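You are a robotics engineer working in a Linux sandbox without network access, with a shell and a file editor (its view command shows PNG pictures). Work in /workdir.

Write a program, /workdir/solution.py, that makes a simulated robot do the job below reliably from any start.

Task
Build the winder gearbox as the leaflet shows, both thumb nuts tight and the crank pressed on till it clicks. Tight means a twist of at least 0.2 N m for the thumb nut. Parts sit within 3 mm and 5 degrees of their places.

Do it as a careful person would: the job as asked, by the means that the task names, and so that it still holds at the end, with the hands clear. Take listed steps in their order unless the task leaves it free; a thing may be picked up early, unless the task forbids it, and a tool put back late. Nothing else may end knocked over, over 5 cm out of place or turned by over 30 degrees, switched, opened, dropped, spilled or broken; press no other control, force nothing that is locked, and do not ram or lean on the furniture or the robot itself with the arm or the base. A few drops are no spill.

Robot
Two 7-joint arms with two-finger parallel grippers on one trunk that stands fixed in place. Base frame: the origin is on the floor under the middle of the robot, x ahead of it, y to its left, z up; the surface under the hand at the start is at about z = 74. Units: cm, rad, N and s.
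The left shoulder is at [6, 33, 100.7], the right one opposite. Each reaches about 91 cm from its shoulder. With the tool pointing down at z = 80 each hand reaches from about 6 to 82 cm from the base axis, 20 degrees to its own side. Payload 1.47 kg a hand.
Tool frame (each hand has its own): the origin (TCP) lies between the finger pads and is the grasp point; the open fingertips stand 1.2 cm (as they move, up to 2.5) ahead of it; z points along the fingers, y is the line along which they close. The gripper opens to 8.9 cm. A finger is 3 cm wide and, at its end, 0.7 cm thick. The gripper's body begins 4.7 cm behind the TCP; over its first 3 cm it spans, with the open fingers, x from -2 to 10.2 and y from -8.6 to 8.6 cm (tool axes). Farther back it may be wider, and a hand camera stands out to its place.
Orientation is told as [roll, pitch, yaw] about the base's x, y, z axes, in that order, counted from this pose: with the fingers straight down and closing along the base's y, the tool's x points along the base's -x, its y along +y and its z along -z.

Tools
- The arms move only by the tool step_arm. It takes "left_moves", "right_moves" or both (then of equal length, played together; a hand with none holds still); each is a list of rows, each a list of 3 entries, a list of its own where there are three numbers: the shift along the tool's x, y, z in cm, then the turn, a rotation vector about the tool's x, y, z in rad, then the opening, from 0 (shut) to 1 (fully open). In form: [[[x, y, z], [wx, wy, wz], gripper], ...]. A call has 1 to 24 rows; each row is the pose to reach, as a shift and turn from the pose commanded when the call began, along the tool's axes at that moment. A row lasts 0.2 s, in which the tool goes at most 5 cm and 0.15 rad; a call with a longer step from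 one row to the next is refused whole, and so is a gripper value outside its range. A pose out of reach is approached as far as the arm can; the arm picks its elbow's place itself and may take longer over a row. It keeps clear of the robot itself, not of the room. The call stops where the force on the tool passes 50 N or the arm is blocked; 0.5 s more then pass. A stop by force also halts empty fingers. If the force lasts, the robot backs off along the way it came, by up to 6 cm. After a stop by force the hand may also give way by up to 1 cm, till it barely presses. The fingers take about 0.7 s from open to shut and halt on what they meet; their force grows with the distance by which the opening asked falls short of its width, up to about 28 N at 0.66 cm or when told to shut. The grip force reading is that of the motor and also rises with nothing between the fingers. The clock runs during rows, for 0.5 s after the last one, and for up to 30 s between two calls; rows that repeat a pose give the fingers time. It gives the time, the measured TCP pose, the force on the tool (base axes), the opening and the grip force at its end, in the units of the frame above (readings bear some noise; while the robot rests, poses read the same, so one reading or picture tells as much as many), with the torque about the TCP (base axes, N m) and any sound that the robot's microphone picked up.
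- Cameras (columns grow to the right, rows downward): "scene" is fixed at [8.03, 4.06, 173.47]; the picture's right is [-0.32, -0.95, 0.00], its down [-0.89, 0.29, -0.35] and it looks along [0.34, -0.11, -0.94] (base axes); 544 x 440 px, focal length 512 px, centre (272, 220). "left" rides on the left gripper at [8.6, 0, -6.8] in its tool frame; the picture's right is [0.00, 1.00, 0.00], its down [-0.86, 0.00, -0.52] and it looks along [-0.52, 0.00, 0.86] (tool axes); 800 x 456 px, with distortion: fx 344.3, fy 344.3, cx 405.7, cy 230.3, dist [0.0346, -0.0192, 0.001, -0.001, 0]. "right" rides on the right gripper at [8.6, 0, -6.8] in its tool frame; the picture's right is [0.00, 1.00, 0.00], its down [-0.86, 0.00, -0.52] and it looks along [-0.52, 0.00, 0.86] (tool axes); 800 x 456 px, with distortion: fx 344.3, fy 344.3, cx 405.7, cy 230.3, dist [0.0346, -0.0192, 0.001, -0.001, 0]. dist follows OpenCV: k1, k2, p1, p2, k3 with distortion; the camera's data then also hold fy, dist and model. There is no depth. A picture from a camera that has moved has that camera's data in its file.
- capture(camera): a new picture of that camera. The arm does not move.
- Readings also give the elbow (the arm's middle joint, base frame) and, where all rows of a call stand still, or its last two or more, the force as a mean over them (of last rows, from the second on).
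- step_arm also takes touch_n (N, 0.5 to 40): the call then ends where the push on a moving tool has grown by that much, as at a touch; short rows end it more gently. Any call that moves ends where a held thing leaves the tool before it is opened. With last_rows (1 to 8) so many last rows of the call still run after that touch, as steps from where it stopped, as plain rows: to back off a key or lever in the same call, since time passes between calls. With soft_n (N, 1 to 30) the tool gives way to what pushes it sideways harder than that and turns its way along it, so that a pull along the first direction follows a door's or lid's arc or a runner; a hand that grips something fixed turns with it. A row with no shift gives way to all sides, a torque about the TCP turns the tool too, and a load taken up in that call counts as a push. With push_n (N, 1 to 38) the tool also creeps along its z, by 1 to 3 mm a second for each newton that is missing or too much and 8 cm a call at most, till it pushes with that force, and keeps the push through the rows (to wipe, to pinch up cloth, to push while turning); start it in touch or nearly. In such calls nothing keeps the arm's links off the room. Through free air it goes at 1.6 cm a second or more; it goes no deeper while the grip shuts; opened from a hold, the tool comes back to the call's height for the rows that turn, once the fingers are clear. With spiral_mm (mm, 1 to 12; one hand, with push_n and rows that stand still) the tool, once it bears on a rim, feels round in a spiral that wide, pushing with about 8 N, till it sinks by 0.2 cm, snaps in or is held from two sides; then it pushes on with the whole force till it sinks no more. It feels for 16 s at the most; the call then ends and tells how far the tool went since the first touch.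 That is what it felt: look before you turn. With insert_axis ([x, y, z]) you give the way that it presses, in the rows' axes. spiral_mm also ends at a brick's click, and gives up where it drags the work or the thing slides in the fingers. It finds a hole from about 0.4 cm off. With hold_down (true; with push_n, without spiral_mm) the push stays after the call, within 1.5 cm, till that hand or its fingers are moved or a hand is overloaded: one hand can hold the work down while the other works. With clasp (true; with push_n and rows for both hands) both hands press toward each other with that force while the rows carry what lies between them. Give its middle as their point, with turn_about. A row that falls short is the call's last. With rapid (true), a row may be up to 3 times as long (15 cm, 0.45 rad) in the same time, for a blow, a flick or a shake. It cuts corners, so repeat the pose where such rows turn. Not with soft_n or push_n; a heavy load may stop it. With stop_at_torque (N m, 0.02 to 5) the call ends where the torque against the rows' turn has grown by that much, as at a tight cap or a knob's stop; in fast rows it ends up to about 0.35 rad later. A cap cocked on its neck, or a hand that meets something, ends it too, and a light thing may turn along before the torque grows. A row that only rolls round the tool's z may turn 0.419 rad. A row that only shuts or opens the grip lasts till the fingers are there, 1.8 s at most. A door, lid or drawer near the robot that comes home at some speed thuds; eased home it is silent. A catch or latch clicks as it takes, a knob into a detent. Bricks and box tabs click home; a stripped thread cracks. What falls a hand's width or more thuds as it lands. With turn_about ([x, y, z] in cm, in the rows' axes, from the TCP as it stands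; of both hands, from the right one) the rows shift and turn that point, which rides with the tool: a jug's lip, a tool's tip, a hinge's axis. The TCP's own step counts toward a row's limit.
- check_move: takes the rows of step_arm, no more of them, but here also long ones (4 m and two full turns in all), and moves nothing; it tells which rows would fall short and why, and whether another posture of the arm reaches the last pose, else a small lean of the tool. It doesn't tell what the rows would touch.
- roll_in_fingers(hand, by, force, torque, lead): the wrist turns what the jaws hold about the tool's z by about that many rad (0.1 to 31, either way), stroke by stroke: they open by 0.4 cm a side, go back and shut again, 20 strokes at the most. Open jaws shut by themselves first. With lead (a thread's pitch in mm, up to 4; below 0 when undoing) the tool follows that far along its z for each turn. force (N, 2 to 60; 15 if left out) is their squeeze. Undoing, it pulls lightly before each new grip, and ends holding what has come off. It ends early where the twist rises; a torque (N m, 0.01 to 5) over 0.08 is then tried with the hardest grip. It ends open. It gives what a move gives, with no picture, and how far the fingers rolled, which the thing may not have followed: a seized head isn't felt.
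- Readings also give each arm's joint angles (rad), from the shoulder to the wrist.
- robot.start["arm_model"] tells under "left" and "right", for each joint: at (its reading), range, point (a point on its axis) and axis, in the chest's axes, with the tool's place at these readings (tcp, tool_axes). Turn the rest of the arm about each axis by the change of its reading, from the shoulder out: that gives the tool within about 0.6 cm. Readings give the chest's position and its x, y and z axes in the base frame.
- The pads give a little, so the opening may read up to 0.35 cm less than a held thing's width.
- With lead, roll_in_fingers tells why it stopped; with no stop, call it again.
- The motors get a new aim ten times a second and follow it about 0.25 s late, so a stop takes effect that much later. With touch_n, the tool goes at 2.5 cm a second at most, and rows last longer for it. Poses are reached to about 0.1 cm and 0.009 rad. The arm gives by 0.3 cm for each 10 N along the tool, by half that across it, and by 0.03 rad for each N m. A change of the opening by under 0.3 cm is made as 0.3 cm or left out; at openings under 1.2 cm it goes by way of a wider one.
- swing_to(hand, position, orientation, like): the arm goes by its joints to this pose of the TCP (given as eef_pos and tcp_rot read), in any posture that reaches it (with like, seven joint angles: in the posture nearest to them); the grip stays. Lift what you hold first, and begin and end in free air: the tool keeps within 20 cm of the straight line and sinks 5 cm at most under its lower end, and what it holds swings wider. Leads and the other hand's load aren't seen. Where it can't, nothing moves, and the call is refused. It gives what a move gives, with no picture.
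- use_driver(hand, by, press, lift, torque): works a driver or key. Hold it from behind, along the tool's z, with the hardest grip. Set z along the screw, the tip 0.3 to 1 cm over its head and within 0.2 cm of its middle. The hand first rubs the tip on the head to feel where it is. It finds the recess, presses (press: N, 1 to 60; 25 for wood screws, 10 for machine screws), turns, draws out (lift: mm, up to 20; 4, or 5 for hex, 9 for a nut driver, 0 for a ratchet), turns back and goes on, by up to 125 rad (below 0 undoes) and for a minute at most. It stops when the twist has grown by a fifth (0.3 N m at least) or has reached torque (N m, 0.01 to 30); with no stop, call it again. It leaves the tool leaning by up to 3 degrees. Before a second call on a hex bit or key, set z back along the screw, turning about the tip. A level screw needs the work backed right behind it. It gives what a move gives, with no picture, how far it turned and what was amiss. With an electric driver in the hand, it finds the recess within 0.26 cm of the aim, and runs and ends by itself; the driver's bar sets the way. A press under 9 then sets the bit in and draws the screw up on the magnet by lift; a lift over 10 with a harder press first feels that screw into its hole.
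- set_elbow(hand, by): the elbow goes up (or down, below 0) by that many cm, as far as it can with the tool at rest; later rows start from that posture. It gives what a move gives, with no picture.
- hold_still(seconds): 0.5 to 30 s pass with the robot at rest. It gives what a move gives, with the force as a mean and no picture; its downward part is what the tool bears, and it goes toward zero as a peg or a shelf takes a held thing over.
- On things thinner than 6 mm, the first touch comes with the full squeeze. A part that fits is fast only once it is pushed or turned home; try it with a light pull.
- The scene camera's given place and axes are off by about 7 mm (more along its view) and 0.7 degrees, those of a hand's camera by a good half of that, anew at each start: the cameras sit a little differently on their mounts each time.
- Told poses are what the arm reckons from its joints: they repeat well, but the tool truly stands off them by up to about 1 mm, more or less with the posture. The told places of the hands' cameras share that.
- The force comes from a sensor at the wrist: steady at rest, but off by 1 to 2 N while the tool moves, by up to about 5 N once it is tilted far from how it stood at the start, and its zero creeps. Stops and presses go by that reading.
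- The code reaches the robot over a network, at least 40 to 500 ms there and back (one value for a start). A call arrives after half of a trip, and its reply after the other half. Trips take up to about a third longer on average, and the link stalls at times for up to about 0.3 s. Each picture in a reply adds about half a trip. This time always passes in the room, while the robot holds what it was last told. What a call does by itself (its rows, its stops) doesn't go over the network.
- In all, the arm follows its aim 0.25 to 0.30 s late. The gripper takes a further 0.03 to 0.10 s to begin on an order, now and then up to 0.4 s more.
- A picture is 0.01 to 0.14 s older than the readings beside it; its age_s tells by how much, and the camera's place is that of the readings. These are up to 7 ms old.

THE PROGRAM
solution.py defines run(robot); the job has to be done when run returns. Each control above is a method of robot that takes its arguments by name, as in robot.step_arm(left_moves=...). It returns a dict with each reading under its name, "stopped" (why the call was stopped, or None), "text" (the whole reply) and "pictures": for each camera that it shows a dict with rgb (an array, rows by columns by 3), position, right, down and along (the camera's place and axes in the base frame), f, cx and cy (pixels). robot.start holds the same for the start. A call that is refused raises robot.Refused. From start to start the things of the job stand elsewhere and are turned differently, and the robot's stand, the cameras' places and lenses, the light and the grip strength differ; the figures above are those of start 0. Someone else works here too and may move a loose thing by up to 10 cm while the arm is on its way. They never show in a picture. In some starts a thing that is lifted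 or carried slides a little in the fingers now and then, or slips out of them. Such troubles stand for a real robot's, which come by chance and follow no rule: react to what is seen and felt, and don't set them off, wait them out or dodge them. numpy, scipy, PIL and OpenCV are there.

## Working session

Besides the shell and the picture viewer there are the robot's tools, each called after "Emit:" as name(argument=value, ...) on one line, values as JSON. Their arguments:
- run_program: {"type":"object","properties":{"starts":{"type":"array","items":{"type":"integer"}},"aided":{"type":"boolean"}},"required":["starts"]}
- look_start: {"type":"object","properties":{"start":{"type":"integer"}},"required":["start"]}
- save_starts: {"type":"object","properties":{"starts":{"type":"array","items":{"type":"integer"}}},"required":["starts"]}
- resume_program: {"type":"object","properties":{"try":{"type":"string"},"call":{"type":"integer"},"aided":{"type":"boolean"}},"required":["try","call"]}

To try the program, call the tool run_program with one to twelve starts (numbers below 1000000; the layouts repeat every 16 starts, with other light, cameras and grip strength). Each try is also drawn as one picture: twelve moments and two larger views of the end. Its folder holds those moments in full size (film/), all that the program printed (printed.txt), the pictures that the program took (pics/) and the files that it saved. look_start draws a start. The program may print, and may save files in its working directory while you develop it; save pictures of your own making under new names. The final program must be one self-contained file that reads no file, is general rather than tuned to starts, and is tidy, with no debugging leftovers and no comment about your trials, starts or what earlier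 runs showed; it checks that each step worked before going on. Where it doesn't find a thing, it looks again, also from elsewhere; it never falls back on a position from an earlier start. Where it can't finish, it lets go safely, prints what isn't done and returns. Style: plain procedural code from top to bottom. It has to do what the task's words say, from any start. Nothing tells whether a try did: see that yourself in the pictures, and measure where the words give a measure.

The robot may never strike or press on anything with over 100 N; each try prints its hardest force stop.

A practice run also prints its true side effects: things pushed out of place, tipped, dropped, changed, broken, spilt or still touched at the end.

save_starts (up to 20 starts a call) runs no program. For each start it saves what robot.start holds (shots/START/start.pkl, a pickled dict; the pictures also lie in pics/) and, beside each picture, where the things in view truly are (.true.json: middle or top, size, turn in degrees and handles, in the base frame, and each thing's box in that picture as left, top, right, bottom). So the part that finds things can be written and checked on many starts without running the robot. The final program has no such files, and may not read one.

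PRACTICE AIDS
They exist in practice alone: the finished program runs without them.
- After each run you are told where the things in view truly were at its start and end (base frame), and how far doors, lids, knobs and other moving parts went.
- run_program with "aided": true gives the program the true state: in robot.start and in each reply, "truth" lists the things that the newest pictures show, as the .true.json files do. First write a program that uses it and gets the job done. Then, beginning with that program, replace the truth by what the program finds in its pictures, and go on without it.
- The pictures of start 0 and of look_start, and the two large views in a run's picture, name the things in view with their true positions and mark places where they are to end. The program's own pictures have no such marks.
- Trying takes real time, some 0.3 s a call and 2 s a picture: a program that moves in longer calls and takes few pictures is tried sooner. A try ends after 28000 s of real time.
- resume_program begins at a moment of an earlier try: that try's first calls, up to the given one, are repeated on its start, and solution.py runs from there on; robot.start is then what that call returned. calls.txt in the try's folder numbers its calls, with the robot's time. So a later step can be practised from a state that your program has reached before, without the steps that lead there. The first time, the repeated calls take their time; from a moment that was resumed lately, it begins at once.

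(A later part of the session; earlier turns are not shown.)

```bash
cd /workdir && cat src/55_survey.py
```

```text
# ---------------------------------------------------------------------------------------------
# Looking over the table
# ---------------------------------------------------------------------------------------------

COUNTS = {"plate": 1, "double gear": 1, "crank gear": 1, "crank": 1, "spool pinion": 1,
          "bearing": 6, "thumb nut": 2, "spacer": 2}
LEAST_SCORES = {"bearing": 0.48, "thumb nut": 0.62, "spacer": 0.65}
LOOKOUTS = {"right": [(48, -33, np.pi / 2), (33, -12, -0.1), (35, -15, -np.pi / 2), (58, -15, -np.pi / 2)],
            "left": [(42, 42, -np.pi / 2), (62, 30, -np.pi / 2), (33, 12, 0.1), (42, 8, np.pi / 2)]}
CLOSER_LOOKS = [(66, -33), (40, -38), (33, -15), (60, -10), (82, -35), (35, 15), (55, 12), (45, 35), (68, 25), (82, 18)]


def tour(hand):
    """Pictures of the table from high up."""
    views = []
    park(OTHER[hand])
    for x, y, yaw in LOOKOUTS[hand]:
        travel(hand, frame((x, y, 104), tool_axes(yaw)))
        views.append(look(hand))
    return views


def look_around(hand, point, count, distance=13.0, spread=0.0):
    """Pictures of a point from poses that are as unlike one another as the arm can manage."""
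    outward = cross(unit((point - shoulder(hand)) * [1, 1, 0]), UP)
    leans = [0 * UP] + [turn(UP * way) @ outward * size for size in (0.35, 0.65) for way in (0, 1.2, -1.2)]
    goals = np.array([frame(point, tool_axes(yaw, lean)) @ frame((0, aside, -distance - 8 * np.linalg.norm(lean)))
                      for lean in leans for yaw in np.pi / 2 + np.arange(8) * np.pi / 4 for aside in (-spread, spread)])
    room = room_without()
    goals = goals[tools_clear(room, goals, gripper_points(opening(hand)), 2.0, 10.0)]
    postures, found = pick_postures(room, hand, goals)
    goals, postures, chosen, views = goals[found], postures[found], [0], []
    if len(goals) == 0:
        return views
    while len(chosen) < min(count, len(goals)):
        likeness = np.einsum("nij,mij->nm", goals[:, :3, :3], goals[chosen, :3, :3]).max(1)
        likeness += 0.02 * (-1) ** len(chosen) * np.einsum("ni,ni->n", goals[:, :3, 1], goals[:, :3, 3] - point)
        chosen.append(np.argmin(likeness + 4 * goals[:, 2, 2] * (len(chosen) == 1)))
    park(OTHER[hand])
    for k in sorted(chosen, key=lambda k: postures[k, 6] * np.sign(-joints(hand)[6])):
        travel(hand, goals[k], postures[k])
        views.append(look(hand))
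    return views


def map_room(views):
    """Where the table is bare and where the wall runs. Large things at the back are leaflets that lean back."""
    ground = np.stack([MAP_X, MAP_Y, np.full(MAP_SIZE, TABLE_Z)], -1)
    bare = np.zeros(MAP_SIZE, np.uint8)
    for view in views:
        pixels = project(view, ground)
        bare |= (in_picture(view, pixels) & ((ground - view["pose"][:3, 3]) @ view["pose"][:3, 2] > 1)
                 & (sample(widened(hidden_mask(view), 2.0), pixels) == 0)
                 & (sample(cv2.blur(colour_map(view, "green"), (3, 3)), pixels) > 0.6))
    _, labels, stats, _ = cv2.connectedComponentsWithStats(cv2.morphologyEx(bare, cv2.MORPH_OPEN, np.ones((5, 5))))
    bare = labels == 1 + np.argmax(stats[1:, cv2.CC_STAT_AREA])
    edge = np.percentile(MAP_Y[0, bare[bare.sum(1) > 80].argmax(1)], 30)
    front = np.percentile(MAP_X[bare[:, bare.sum(0) > 40].argmax(0), 0], 30)
    table = (MAP_Y > edge) & (MAP_X > front)
    covered = (table & ~bare & (MAP_X > front + 33)).astype(np.uint8)
    sheets, wide = [cv2.morphologyEx(covered, cv2.MORPH_OPEN, np.ones((size, size))) for size in (57, 13)]
    for _ in range(20):
        sheets = cv2.dilate(sheets, np.ones((3, 3))) & wide
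    behind = np.cumsum(np.maximum.accumulate(sheets, 0), 0) * MAP_CELL
    tall = np.where(behind > 0, TABLE_Z + np.minimum(1.0 + 1.6 * behind, 28), 0).astype(np.float32)
    state.update(wall=edge - 1.5, bare=bare, table=table, tall=tall)


def on_base(places):
    return (np.abs(apply(inverse(state["base"]), places))[..., :2] < [11.3, 4.8]).all(-1)


def may_be_at(kind, guesses):
    """Those of the poses in which a loose part not yet known may be."""
    middles = guesses[:, :3] @ np.append(inner_points(kind).mean(0), 1)
    free = state["table"][cells(middles)] & (state["tall"][cells(middles)] == 0) & (np.abs(middles[:, :2]) < [96, 64]).all(1)
    for part in state["parts"]:
        if part["pose"] is not None and part["kind"] != "plate":
            least = 0.7 if part["placed"] and part["kind"] != kind else 1.5
            free &= np.linalg.norm(middles - middle_of(part["kind"], part["pose"]), axis=1) > least
    return guesses[free]


def lost_parts():
    held = [h["part"] for h in state["held"].values()]
    return [p for p in state["parts"] if p["pose"] is None and not any(p is h for h in held)]


def loose_parts(kind):
    return [p for p in state["parts"] if p["kind"] == kind and p["pose"] is not None and not p["placed"]]


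def candidates(views, kind, count, strays):
    """Where the views show a part of this kind on the table and, with strays, on or against other things."""
    known = [(p["pose"], BULK[p["kind"]]) for p in state["parts"] if p["placed"]] + [(state["base"], [SOLE, BLOCK] + STUDS)]
    masked = [dict(view, maps=dict(view["maps"], fingers=hidden_mask(view, known))) for view in views]
    guesses = may_be_at(kind, table_guesses(masked, kind))
    found = best_fits(masked, kind, guesses[~on_base(guesses[:, :3, 3])], count + 6)
    if strays:
        found += [(score - 0.06, T) for score, T in best_fits(views, kind, may_be_at(kind, stray_guesses(views, kind)), 4)]
    if strays and kind == "spacer":
        guesses = may_be_at(kind, spacer_guesses(views, state["base"]))
        found += [(score - 0.13, T) for score, T in best_fits(views, kind, guesses, 3)]
    denials = [place for denied, place in state["denied"] if denied == kind]
    found = [(score - 0.08 * sum(np.linalg.norm(middle_of(kind, T) - place) < 1.5 for place in denials), T) for score, T in found]
    return sorted(found, key=lambda fit: -fit[0])


def list_parts(views, strays=False):
    """Gives a pose to each lost part that the views show."""
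    for kind in COUNTS:
        missing = [p for p in lost_parts() if p["kind"] == kind]
        if missing and views:
            for score, T in candidates(views, kind, len(missing), strays):
                if missing and score > LEAST_SCORES.get(kind, 0.55) and len(may_be_at(kind, T[None])):
                    missing.pop(0)["pose"] = T


def map_clutter():
    """All else that covers the table is taken to be low things, which the fingers should avoid."""
    other = (state["table"] & ~state["bare"]).astype(np.uint8)
    shapes = [apply(p["pose"], body_of(p["kind"])) for p in state["parts"] if p["pose"] is not None]
    for points in shapes + [apply(state["base"], SOLE)]:
        other[widened(footprint(points), 1.0) > 0] = 0
    state["clutter"] = cv2.morphologyEx(other, cv2.MORPH_OPEN, np.ones((5, 5))) * np.float32(TABLE_Z + 2.1)


def look_closer(wanting):
    for x, y in CLOSER_LOOKS:
        if wanting():
            list_parts(look_around("left" if y > 0 else "right", np.array([x, y, TABLE_Z]), 3, 20.0), strays=True)


def survey():
    views = {hand: tour(hand) for hand in ("right", "left")}
    for hand in HANDS:
        gains = colour_balance(views[hand])
        state["balance"][hand] *= gains
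        for view in views[hand]:
            view["rgb"] *= np.float32(gains)
    map_room(views["left"] + views["right"])
    bases = [T for T in map(spot_base, views["left"] + views["right"]) if T is not None]
    for hand, x, y in [("left", 48, 5), ("right", 48, -15), ("right", 66, -15), ("right", 35, -15), ("left", 62, 15)]:
        if not bases:
            bases = [T for T in map(spot_base, look_around(hand, np.array([x, y, TABLE_Z]), 2, 22)) if T is not None]
    if not bases:
        raise Trouble("the base is not to be seen")
    state["base"] = bases[0]
    for hand in HANDS:
        for distance in (14, 17, 21):
            views[hand] += look_around(hand, apply(state["base"], [0, DOT_SIDE / 2, BLOCK_TOP]), 4, distance, 6.0)
            found = calibrate(views[hand])
            if found:
                break
        else:
            raise Trouble(f"the {hand} camera does not find the base")
        state["correction"][hand], state["base by"][hand] = found
        for view in views[hand]:
            view.update(pose=view["told"] @ state["correction"][hand], maps={})
    state["base"] = state["base by"]["right"]
    map_room(views["left"] + views["right"])
    list_parts(views["left"] + views["right"])
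    list_parts(views["left"] + views["right"], strays=True)
    look_closer(lost_parts)
    map_clutter()


def lose(part, place):
    part.update({"pose": None, "last seen": place, "searches": 0})


def deny(part):
    """Gives up a part's supposed pose, and trusts a later sighting of it in the same place less."""
    place = middle_of(part["kind"], part["pose"])
    state["denied"].append((part["kind"], place))
    lose(part, place)


def review(view):
    """Forgets the places of loose parts that this view shows to be bare table."""
    for part in state["parts"]:
        if part["pose"] is not None and not part["placed"]:
            points = apply(part["pose"], inner_points(part["kind"]))
            pixels, depth = project(view, points), (points - view["pose"][:3, 3]) @ view["pose"][:3, 2]
            if depth.min() > 3 and (in_picture(view, pixels) * sample(colour_map(view, "green"), pixels[None])[0]).mean() > 0.6:
                lose(part, points.mean(0))


def search(kind):
    """Looks for lost parts where they were last seen and, if none of this kind is at hand, all over the table."""
    for part in lost_parts():
        if "last seen" in part and (part["searches"] == 0 or part["kind"] == kind):
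            point, views = np.append(part["last seen"][:2], TABLE_Z), []
            hands = sorted(HANDS, key=lambda h: np.linalg.norm(point - shoulder(h)))
            part["searches"] += 1
            for hand, distance in zip(hands + hands[:1], np.roll([19.0, 23.0, 13.0], part["searches"] - 1)):
                if part["pose"] is None:
                    views += look_around(hand, point, 3, distance)
                    list_parts(views, strays=True)
    if not loose_parts(kind):
        views = tour("right") + tour("left")
        for view in views:
            review(view)
        list_parts(views, strays=True)
        look_closer(lambda: not loose_parts(kind))


def begin(robot):
    nothing = np.zeros(MAP_SIZE, np.float32)
    state.update({"robot": robot, "now": robot.start, "tall": nothing, "clutter": nothing, "base by": {}, "held": {}, "heard": "",
                  "parts": [{"kind": kind, "pose": None, "placed": False, "tried": [], "presses": 0}
                            for kind in COUNTS for _ in range(COUNTS[kind])],
                  "denied": [], "asked": dict.fromkeys(HANDS, OPEN), "balance": dict.fromkeys(HANDS, 1.0),
                  "correction": dict.fromkeys(HANDS, np.eye(4)), "mounts": {hand: [] for hand in HANDS}})
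    load_arms(robot.start)
    state["aim"] = {hand: tool(hand) for hand in HANDS}
    state["parked"] = {hand: postures_for(hand, PARKED[hand], SWIVELS[hand][0])[0][0] for hand in HANDS}
    balls, radii = arm_balls("right", joints("right"))
    state["wall"] = min(-50.0, (balls[0, :, 1] - radii).min() - 0.5, tool("right")[1, 3] - 12)
```

```bash
cd /workdir && cat src/60_fetching.py
```

```text
# ---------------------------------------------------------------------------------------------
# Taking a part, and getting it upright into a hand that can fit it
# ---------------------------------------------------------------------------------------------

# From above: the part's width between the fingers, and the fingertips' height over its underside.
TOP_GRIPS = {"bearing": (2.6, 0.24), "thumb nut": (2.7, 0.3), "spacer": (1.6, 2.0), "spool pinion": (1.4, 3.2),
             "double gear": (0.97, 4.7), "crank gear": (0.97, 4.9), "plate": (4.4, 0.15), "crank": (2.0, 0.5)}
# A part that lies: the point between the fingers, its width there, and whether they close along its axis.
# But for the discs, the first grip of each leaves room for the other hand to take it from above.
SIDE_GRIPS = {"spacer": [((0, 0, 0.2), 1.6, False), ((0, 0, 2.0), 1.6, False), ((0, 0, 3.8), 1.6, False),
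                         ((0, 0, 2.0), 4.0, True)],
              "spool pinion": [((0, 0, 1.1), 2.7, False), ((0, 0, 3.9), 1.4, False)],
              "double gear": [((0, 0, 1.7), 5.15, False)], "crank gear": [((0, 0, 2.95), 5.15, False)],
              "crank": [((4.2, 0, 3.9), 1.46, False), ((0, 0, 0.99), 1.98, True), ((4.2, 0, 2.92), 3.36, True),
                        ((0, 0, -0.4), 2.0, False)],
              "bearing": [((0, 0, 0.4), 2.6, False)], "thumb nut": [((0, 0, 0.6), 2.7, False)], "plate": []}
PLAY, RELEASE, HOVER, MEETING_BACK, CARRY_Z, ABOVE_ALL = 1.3, 0.8, 11.0, 10.0, TABLE_Z + 8.5, 10.4
# What follows a grip and what that detour costs, and the cost of a grip that was tried in vain.
SEQUELS, TRIED = {"fit": 0, "hand over": 0, "put down": 12}, 14


def top_grip(kind, spin, pitch=0.0):
    """The tool's pose in the part's frame: turned by spin about its axis, and pitched about the closing line."""
    width, tips = TOP_GRIPS[kind]
    aside = np.clip(2.6 * pitch, -0.9, 0.9) if kind in DISCS else 0.5 * (kind == "crank")
    dip = (1.5 - abs(aside)) * np.sin(abs(pitch))
    height = tips + 0.5 * dip if kind in GEARS else max(tips, 0.15 + dip)
    return frame(height * UP, tool_axes(spin) @ turn([0, pitch, 0])) @ frame((aside, 0, -fingertip(width)))


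def make_grip(tool_pose, width, point, sequel, lays=(np.eye(3),), sideways=False, spare=0.55):
    """A way to hold a part: the tool's pose, the part's width and its point between the fingers, what may follow
    at best, how the part may be turned when it is set down, and how far above the point the pads still find hold."""
    return {"tool": tool_pose, "width": width, "point": point, "sequel": sequel, "lays": lays, "sideways": sideways,
            "spare": spare, "play": PLAY}


def top_grips(kind, T):
    """Grips along a part's axis. Only a plain one, and on the crank only one turn of it, serves to fit the part."""
    width, tips = TOP_GRIPS[kind]
    spins = (0, np.pi) if kind in ("plate", "crank") else np.arange(24) * np.pi / 12
    spots = (0, 3.5, -3.5, 7, -7) if kind == "plate" else (0,)
    return [make_grip(T @ frame((x, 0, 0)) @ top_grip(kind, spin, pitch), width, (x, 0, tips),
                      "put down" if x or pitch or (spin and kind == "crank") else "fit")
            for x, spin, pitch in itertools.product(spots, spins, (0, 0.15, -0.15, 0.3, -0.3, 0.45, -0.45, 0.6, -0.6, 0.8, -0.8))]


def side_grips(kind, T):
    """Grips on a part that lies. A disc that stands on edge is to be set down aslant, so that it falls flat."""
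    floor, grips = max(apply(T, body_of(kind))[:, 2].min(), TABLE_Z), []
    lays = [turn(0.7 * unit(cross(T[:3, 2], UP))) @ T[:3, :3]] if kind in DISCS else [settled(kind, T)[:3, :3], T[:3, :3]]
    slants = [(0, 0)] + [(way * p, way * a) for p, a in ((0.25, 0), (0.5, 0), (0.5, 0.9), (0.75, 0.9)) for way in (1, -1)]
    for number, (point, width, endwise) in enumerate(SIDE_GRIPS[kind]):
        middle, spare = apply(T, point), 0.5 * endwise
        for (pitch, aside), half_turns in itertools.product(slants, (0, 1)):
            axes = tool_axes(heading(T[:3, 2]) + np.pi * (half_turns + endwise / 2)) @ turn([0, pitch, 0])
            depth = (middle[2] - floor - 0.2 - (1.5 - abs(aside)) * abs(np.sin(pitch))) / np.cos(pitch)
            sequel = "put down" if number or aside or kind in DISCS or axes[:, 2] @ T[:3, 2] < -0.1 else "hand over"
            grips += [make_grip(frame(middle, axes) @ frame((aside, 0, d - fingertip(width))),
                                width, point, sequel, lays, True, spare)
                      for d in (min(depth, 1.1), 0.36 - spare) if depth > 0.35 - spare]
    return grips


def tipping_grips(kind, T):
    """Grips on a disc that lies upside down, from which it can be stood on edge."""
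    width = TOP_GRIPS[kind][0]
    tools = [backed(frame(T[:3, 3], tool_axes(k * np.pi / 12) @ turn([0, -0.45, 0])), fingertip(width) - 0.45) for k in range(24)]
    return [make_grip(pose, width, (0, 0, 0), "put down", [turn(1.45 * pose[:3, 1]) @ T[:3, :3]], spare=0) for pose in tools]


def tight_grips(T, grips):
    """Variants for a part that lies close to other things: off its middle, shallower, and with less play."""
    variants = []
    for grip, aside, higher in itertools.product(grips, (0, 0.5, -0.5, 0.95, -0.95), (0, 0.2)):
        pose = shifted(grip["tool"], aside * level(heading(grip["tool"][:3, 0])) + higher * UP)
        x, _, z = apply(inverse(pose), apply(T, grip["point"]) + grip["spare"] * UP)
        if abs(x) < 1.2 and fingertip(grip["width"]) - z > 0.28:
            variants.append(dict(grip, tool=pose, play=0.6, sequel="put down"))
    return variants


def reachable(room, hand, goals, widths, margin, back=HOVER):
    """Which goals the hand can go to along its fingers, and for those the posture at the beginning of that way."""
    good = np.ones(len(goals), bool)
    for width, by in [(w, 0) for w in widths] + [(widths[-1], back * k / 3) for k in (1, 2, 3)]:
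        good[good] = tools_clear(room, goals[good] @ frame((0, 0, -by)), gripper_points(width), margin, 0.05)
    postures = np.zeros((len(goals), 7))
    if good.any():
        low, found = pick_postures(room, hand, goals[good])
        good[good], low = found, low[found]
    if good.any():
        postures[good], reached = follow(hand, low, goals[good] @ frame((0, 0, -back)))
        good[good] = reached & (arm_clearance(room, hand, postures[good]) > 1.0)
    return good, postures


def fitting_poses(hand, kind, place):
    """The tool's poses with a part, held from above, in its place (base frame), and postures above them."""
    spins = {"crank": [0.0], "thumb nut": np.arange(12) * np.pi / 6}.get(kind, [0.0, np.pi])
    goals = np.array([state["base by"][hand] @ frame(place) @ top_grip(kind, spin) for spin in spins])
    room = {0: np.maximum(state["tall"], state["clutter"])}
    good, postures = reachable(room, hand, goals, [OPEN / 2], 0.5, ABOVE_ALL - place[2])
    if kind == "thumb nut":
        good = np.all([np.roll(good, k) for k in range(6)], 0) & (SIDE[hand] * postures[:, 6] > -0.35)
    return goals[good], postures[good]


def grip_options(part, fitters):
    """The grips that are in reach and clear, each with its hand and posture, the best first.
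    Grips like those already tried in vain come late."""
    kind, T, options = part["kind"], part["pose"], {}
    grips = (top_grips if T[2, 2] > 0.45 else tipping_grips if kind in DISCS and T[2, 2] < -0.9 else side_grips)(kind, T)
    grips = [grip for grip in grips if grip["tool"][2, 2] < -0.55]
    for doubt, (clutter, margin, tight) in enumerate([(True, 1.25, False), (True, 0.5, False), (False, 0.5, False),
                                                      (False, 0.25, False), (True, 0.25, True), (False, 0.25, True)]):
        if any(option["detour"] < (TRIED if tight else 1) for option in options.values()):
            break
        room, choices = room_without(part, clutter=clutter), tight_grips(T, grips) if tight else grips
        for hand, width in itertools.product(HANDS, {choice["width"] for choice in choices}):
            numbers = np.array([k for k, choice in enumerate(choices) if choice["width"] == width])
            good, postures = reachable(room, hand, np.array([choices[k]["tool"] for k in numbers]),
                                       [width, width + choices[0]["play"]], margin)
            for k, posture in zip(numbers[good], postures[good]):
                goal, sequel, point = choices[k]["tool"], choices[k]["sequel"], apply(T, choices[k]["point"])
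                if (OTHER[hand] if sequel == "hand over" else hand) not in fitters:
                    sequel = "put down"
                detour = SEQUELS[sequel] + sum(TRIED + 2 * (other == hand) for other, place, closing in part["tried"]
                                               if np.linalg.norm(place - point) < 1 and abs(closing @ goal[:3, 1]) > 0.9)
                tips = goal[:3, 3] + fingertip(width) * goal[:3, 2]
                cost = (detour + 2.0 * doubt + 5 * np.arccos(min(1, -goal[2, 2])) + 0.5 * abs(abs(posture[6]) - 1.5)
                        + 3 * (tips - point)[2] * (choices[k]["sideways"] or tight) + abs((tips - point) @ goal[:3, 0]) * tight
                        + 0.25 * np.abs(posture - joints(hand)).max() + 0.04 * np.linalg.norm(goal[:3, 3] - shoulder(hand)))
                options.setdefault((hand, k, tight),
                                   dict(choices[k], hand=hand, posture=posture, sequel=sequel, cost=cost, detour=detour))
    return sorted(options.values(), key=lambda option: option["cost"])


def carried_along(kind, grip, old, new):
    """The tool's pose for a grip that was planned on a part at pose old, with the part at pose new."""
    if grip["sideways"]:
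        change = turn(UP * wrap(heading(new[:3, 2]) - heading(old[:3, 2])))
    elif kind in ("plate", "crank"):
        change = new[:3, :3] @ old[:3, :3].T
    else:
        change = turn_between(old[:3, 2], new[:3, 2])
    was, is_now = apply(old, grip["point"]), apply(new, grip["point"])
    return shifted(turned(grip["tool"], change, was), is_now - was)


def check_place(part, views):
    """Makes sure that a loose part is where it was, and measures its pose anew."""
    kind = part["kind"]
    T, share = refine(views, kind, part["pose"], 0.4)
    found = share > 0.5 and refine(views[-1:], kind, T, 0.05)[1] > 0.45
    if not found:
        deny(part)
    review(views[-1])
    if not found:
        raise Trouble(f"the {kind} is not where it was")
    part["pose"] = T


def grasp(hand, part, T, grip, sure):
    """Shuts the fingers on a part at pose T and notes how it sits in them."""
    kind, width = part["kind"], grip["width"]
    set_fingers(hand, 0)
    found = opening(hand)
    if not -0.45 < found - width < 0.25:
        set_fingers(hand, min(OPEN, max(found, width) + grip["play"]))
        raise Trouble(f"the fingers met {found:.1f} cm where the {kind} has {width:.1f}")
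    pose = inverse(mean_pose([state["aim"][hand], tool(hand)])) @ T
    point, endwise = apply(pose, grip["point"]), abs(pose[1, 2]) > 0.7
    pose = turned(pose, turn_between(pose[:3, 2], unit(pose[:3, 2] * ([0, 1, 0] if endwise else [1, 0, 1]))), point)
    if kind == "plate":
        pose = turned(pose, turn_between(pose[:3, 0], unit(pose[:3, 0] * [1, 0, 1])), point)
    state["held"][hand] = dict(grip, part=part, pose=shifted(pose, [0, -point[1], 0]), width=found, sure=sure, tries=0)
    part.update(pose=None, tried=[], presses=0)


def lift_clear(hand):
    """Raises what the hand holds above all that may stand on the table."""
    lowest = apply(state["aim"][hand], load_of(hand))[:, 2].min()
    if lowest < CARRY_Z:
        rise(hand, CARRY_Z - lowest)


def pick_up(part, grip):
    kind, planned, hand = part["kind"], part["pose"], grip["hand"]
    part["tried"].append((hand, apply(planned, grip["point"]), grip["tool"][:3, 1]))
    park(OTHER[hand])
    set_fingers(hand, grip["width"] + grip["play"])
    travel(hand, backed(grip["tool"], HOVER), grip["posture"])
    views = [look(hand)]
    check_place(part, views)
    near = min(fingertip(grip["width"]) - apply(inverse(grip["tool"]) @ planned, body_of(kind))[:, 2].min() + 1.5, HOVER - 2)
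    if glide(hand, backed(carried_along(kind, grip, planned, part["pose"]), near)):
        raise Trouble(f"the hand was stopped above the {kind}")
    views.append(look(hand))
    check_place(part, views)
    T = part["pose"]
    goal = carried_along(kind, grip, planned, T)
    glide(hand, backed(goal, near - 1.0))
    if glide(hand, goal, 0.25, touch_n=3.5):
        raise Trouble(f"the fingers met something at the {kind}")
    grasp(hand, part, T, grip, rests_flat(kind, T) and not grip["sideways"])
    lift_clear(hand)


def fit_in_view(view, kind, T, doubt, reaches, pivot, blockers=()):
    """Fits a part with the doubts along the tool's axes."""
    return fit_part([view], kind, T, doubt, reaches, view["tool"][:3, :3], pivot, blockers)


def see_held(hand, view):
    """Measures how the part sits in the fingers: as it was taken, unless the picture clearly shows otherwise."""
    held = state["held"][hand]
    kind, guess = held["part"]["kind"], view["tool"] @ held["pose"]
    pivot = apply(guess, held["point"])
    spin = 0.1 if kind in TEETH or kind == "crank" else 0.002
    twists = (spin, 0.03) if held["sideways"] else (0.002, spin)
    T, share = fit_in_view(view, kind, guess, (0.2, 0.1, 0.003, twists[0], 0.001, twists[1]), (5, 3, 2), pivot)
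    loose = (0.5, 0.1, 0.5, twists[0], 0.15, twists[1])
    slid, fits = fit_in_view(view, kind, guess, loose, (14, 9, 5, 3, 2), pivot)
    rolls = (0, 0.3, -0.3, 0.6, -0.6) if kind == "crank" else (0,)
    for down, pitch, rolled in itertools.product((0, 0.4, 0.9), (0, 0.15, -0.15, 0.35, -0.35), rolls):
        if max(share, fits) < 0.7:
            start = shifted(turned(guess, turn(view["tool"][:3, 1] * pitch) @ turn(guess[:3, 2] * rolled), pivot), -down * UP)
            slid, fits = max((slid, fits), fit_in_view(view, kind, start, loose, (7, 4, 2, 2), pivot), key=lambda fit: fit[1])
    moved = np.linalg.norm(apply(slid @ inverse(T), pivot) - pivot) > 0.3 or angle_between(slid[:3, 2], T[:3, 2]) > 0.06
    if fits > share + (-0.03 if fits > 0.7 and (moved or not held["sure"]) else 0.12):
        T, share = slid, fits
    if share < 0.4:
        raise Trouble(f"the {kind} does not sit in the fingers as it should")
    held["pose"] = inverse(view["tool"]) @ T


def lower(hand, z, pace=0.12, force=4):
    """Goes straight down to a height of the TCP, or till it touches. Returns how far it is still above."""
    glide(hand, shifted(state["aim"][hand], UP * (z - state["aim"][hand][2, 3])), pace, touch_n=force)
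    return tool(hand)[2, 3] - z


def let_go(hand, T, by=PLAY):
    held = state["held"].pop(hand)
    held["part"]["pose"] = T
    set_fingers(hand, min(OPEN, opening(hand) + by))
    return held["part"]


def goal_for(hand, target, nominal):
    """The tool's pose that puts the held part at the target, with the tool turned much as in nominal."""
    held = state["held"][hand]
    axes = turn_between(nominal[:3, :3] @ held["pose"][:3, 2], target[:3, 2]) @ nominal[:3, :3]
    if held["part"]["kind"] in ("plate", "crank"):
        off = np.arcsin(cross(axes @ held["pose"][:3, 0], target[:3, 0]) @ target[:3, 2])
        axes = turn(target[:3, 2] * off * np.sign(axes @ held["pose"][:3, 0] @ target[:3, 0])) @ axes
    return frame(target[:3, 3] - axes @ held["pose"][:3, 3], axes)


def free_spots(radius):
    """Places on the bare table with so much room around them, the handiest for both arms first."""
    free = (state["bare"] & (room_without()[0] == 0)).astype(np.uint8)
    room = cv2.distanceTransform(free, cv2.DIST_L2, 5)[::12, ::12] * MAP_CELL
    spots = np.stack([MAP_X, MAP_Y, np.full(MAP_SIZE, TABLE_Z)], -1)[::12, ::12][room > radius]
    cost = np.linalg.norm(spots - [42, 0, TABLE_Z], axis=1) - 3 * np.minimum(room[room > radius] - radius, 3)
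    return spots[np.argsort(cost)]


def places_to_put(hand, fitters):
    """Free places for the held part, as (the detour that taking it from there would mean, its pose, the tool's pose
    and the posture before it)."""
    held, room, offers = state["held"][hand], room_without(), []
    for axes in held["lays"]:
        body = body_of(held["part"]["kind"]) @ axes.T
        middle = np.append((body.min(0) + body.max(0))[:2] / 2, body[:, 2].min())
        fingers = apply(frame(-middle, axes) @ inverse(held["pose"]), gripper_points(held["width"]))
        middle[2] += min(0.0, fingers[:, 2].min() - 0.12)
        rests = np.array([frame(axes=turn(UP * spin)) @ frame(-middle, axes) for spin in np.arange(12) * np.pi / 6])
        for spot in free_spots(min(np.linalg.norm((body - middle)[:, :2], axis=1).max() + 2.0, 6.0))[:60]:
            targets = frame(spot) @ rests
            goals = targets @ inverse(held["pose"])
            good, postures = reachable(room, hand, goals, [held["width"] + PLAY], 0.5)
            good &= tools_clear(room, goals, load_of(hand), 1.0, -0.1)
            if good.any():
                k = np.argmin(np.abs(postures - joints(hand)).max(1) + 99 * ~good)
                options = grip_options(dict(held["part"], pose=settled(held["part"]["kind"], targets[k])), fitters)
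                offers.append((options[0]["detour"] if options else 99, targets[k], goals[k], postures[k]))
                if offers[-1][0] == 0 or not fitters or len(offers) == 12:
                    return offers
    return offers


def put_down(hand, fitters):
    """Sets the held part on a free place from which it can be taken better."""
    held, offers = state["held"][hand], places_to_put(hand, fitters)
    part, kind = held["part"], held["part"]["kind"]
    if not offers:
        raise Trouble(f"there is no free place for the {kind}")
    _, target, goal, posture = min(offers, key=lambda offer: offer[0])
    travel(hand, backed(goal, HOVER), posture)
    glide(hand, shifted(goal, 3 * UP))
    try:
        see_held(hand, look(hand))
    except Trouble:
        held["sure"] = False
    goal = goal_for(hand, target, goal)
    glide(hand, shifted(goal, 2 * UP))
    lower(hand, goal[2, 3] + 0.5, 0.3, 3)
    lower(hand, goal[2, 3] - 0.8, 0.07, 2)
    resting = settled(kind, target)
    let_go(hand, resting)
    if angle_between(resting[:3, 2], target[:3, 2]) > 0.3:
        lose(part, target[:3, 3])
    glide(hand, backed(state["aim"][hand], 2.5), 0.6)
    glide(hand, backed(state["aim"][hand], HOVER - 2.5))


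def meetings(giver):
    """Ways in which the other hand can take the held part along its axis, as (the giver's pose and posture,
    the taker's pose and its posture before it), the best first."""
    held, taker = state["held"][giver], OTHER[giver]
    kind = held["part"]["kind"]
    width, room, found = TOP_GRIPS[kind][0], room_without(), []
    grips = []
    for spin in [0.0] if kind == "crank" else heading(held["pose"][1, :2]) + np.pi / 2 + np.arange(4) * np.pi / 2:
        for grip in [backed(top_grip(kind, spin), by) for by in (0, 0.2, 0.4, 0.6)]:
            if min(gap_to_gripper(apply(held["pose"] @ backed(grip, by), gripper_points(width + wide)), held["width"] + more)
                   for by in (0, 1.5) for wide, more in ((PLAY, 0), (0, RELEASE))) > 0.15:
                grips.append(grip)
                break
    along = -held["pose"][:3, 2]
    middle, across = unit(UP + along), unit(along - UP)
    inner = np.array([middle, across, cross(middle, across)])
    poses = []
    for way, tip in [(w, t) for w in (0, 0.5, -0.5) for t in (0, 0.3, -0.3)]:
        side = level(SIDE[giver] * np.pi / 2 + way)
        outer = turn(tip * cross(UP, side)) @ np.array([-UP, side, cross(-UP, side)]).T
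        poses += [frame((x, y, z), outer @ inner) for x in (34, 42, 50) for y in (-10, 0, 10) for z in (85, 89, 94)]
    poses = np.array(poses)
    poses = poses[tools_clear(room, poses, np.vstack([gripper_points(held["width"] + PLAY), load_of(giver)]), 1.5, 2.0)]
    postures, good = pick_postures(room, giver, poses)
    poses, postures = poses[good], postures[good]
    for grip in grips:
        goals = poses @ held["pose"] @ grip
        good, before = reachable(room, taker, goals, [width + PLAY], 1.5, MEETING_BACK)
        good &= arm_clearance(room, taker, before, postures) > 0.5
        for k in np.flatnonzero(good):
            cost = (0.25 * poses[k, 2, 3] + np.abs(postures[k, 4:]).sum() / 3 + np.abs(before[k, 4:]).sum() / 3
                    + 3 * (heights_at(room, poses[k, :3, 3], 3.0) > 0))
            found.append((cost, poses[k], postures[k], goals[k], before[k]))
    return [meeting[1:] for meeting in sorted(found, key=lambda meeting: meeting[0])]


def hand_over(giver, fitters):
    """Gives a part that is held sideways to the other hand, which takes it along its axis."""
    held, taker = state["held"][giver], OTHER[giver]
    part, kind = held["part"], held["part"]["kind"]
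    width, tips = TOP_GRIPS[kind]
    see_held(giver, look(giver))
    options = meetings(giver)
    for pose, posture, goal, before in options[(held["tries"] - 1) * len(options) // 3:][:8]:
        if plan_route(room_without(), taker, state["parked"][taker], before, gripper_points(width + PLAY), posture):
            break
    else:
        raise Trouble(f"the hands cannot meet over the {kind}")
    grip = make_grip(goal, width, tips * UP, "fit" if taker in fitters else "put down")
    planned = pose @ held["pose"]
    park(taker)
    set_fingers(taker, width + PLAY)
    travel(giver, pose, posture)
    see_held(giver, look(giver))
    T = pose @ held["pose"]
    goal = carried_along(kind, grip, planned, T)
    travel(taker, backed(goal, MEETING_BACK), before)
    glide(taker, backed(goal, height_of(kind) - tips + 1.5))
    fingers = [(pose, box_corners(gripper_boxes(held["width"])[:11]))]
    T, share = fit_in_view(look(taker), kind, T, (0.3, 0.3, 0.1, 0.02, 0.02, 0.1 if kind in TEETH else 0.03),
                           (8, 4, 2, 2), apply(T, grip["point"]), fingers)
    if share < 0.4:
        raise Trouble(f"the {taker} camera does not find the {kind} in the other hand")
    goal = carried_along(kind, grip, planned, T)
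    glide(taker, backed(goal, height_of(kind) - tips + 0.6))
    if glide(taker, goal, 0.2, touch_n=3.5) and np.linalg.norm(tool(taker)[:3, 3] - goal[:3, 3]) > 0.3:
        raise Trouble(f"the fingers met something at the {kind}")
    grasp(taker, part, T, grip, False)
    let_go(giver, None, RELEASE)
    glide(giver, backed(state["aim"][giver], 9), 1.0)
    park(giver)


def take_one(kind, fitters):
    """Picks up a loose part of this kind: one that has strayed onto the base, else the handiest."""
    offers = []
    for part in sorted(loose_parts(kind), key=lambda p: np.linalg.norm(p["pose"][:3, 3] - state["base"][:3, 3])):
        offers += [(grip["detour"] - 30 * on_base(middle_of(kind, part["pose"])), part, grip)
                   for grip in grip_options(part, fitters)[:1]]
        if offers and offers[-1][0] <= 0:
            break
    if not offers:
        for part in loose_parts(kind):
            deny(part)
        raise Trouble(f"no {kind} is to be had")
    pick_up(*min(offers, key=lambda offer: offer[0])[1:])


def fetch(kind, fitters):
    """Gets a part of this kind upright into one of the hands that can fit it, and returns that hand."""
    for _ in range(5):
        if not state["held"]:
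            search(kind)
            take_one(kind, fitters)
        (hand, held), = state["held"].items()
        held["tries"] += 1
        if held["sequel"] == "fit" and held["tries"] <= 3:
            return hand
        if held["sequel"] == "hand over" and held["tries"] <= 2:
            hand_over(hand, fitters)
        else:
            put_down(hand, fitters)
    raise Trouble(f"the {kind} could not be got upright into a hand")
```

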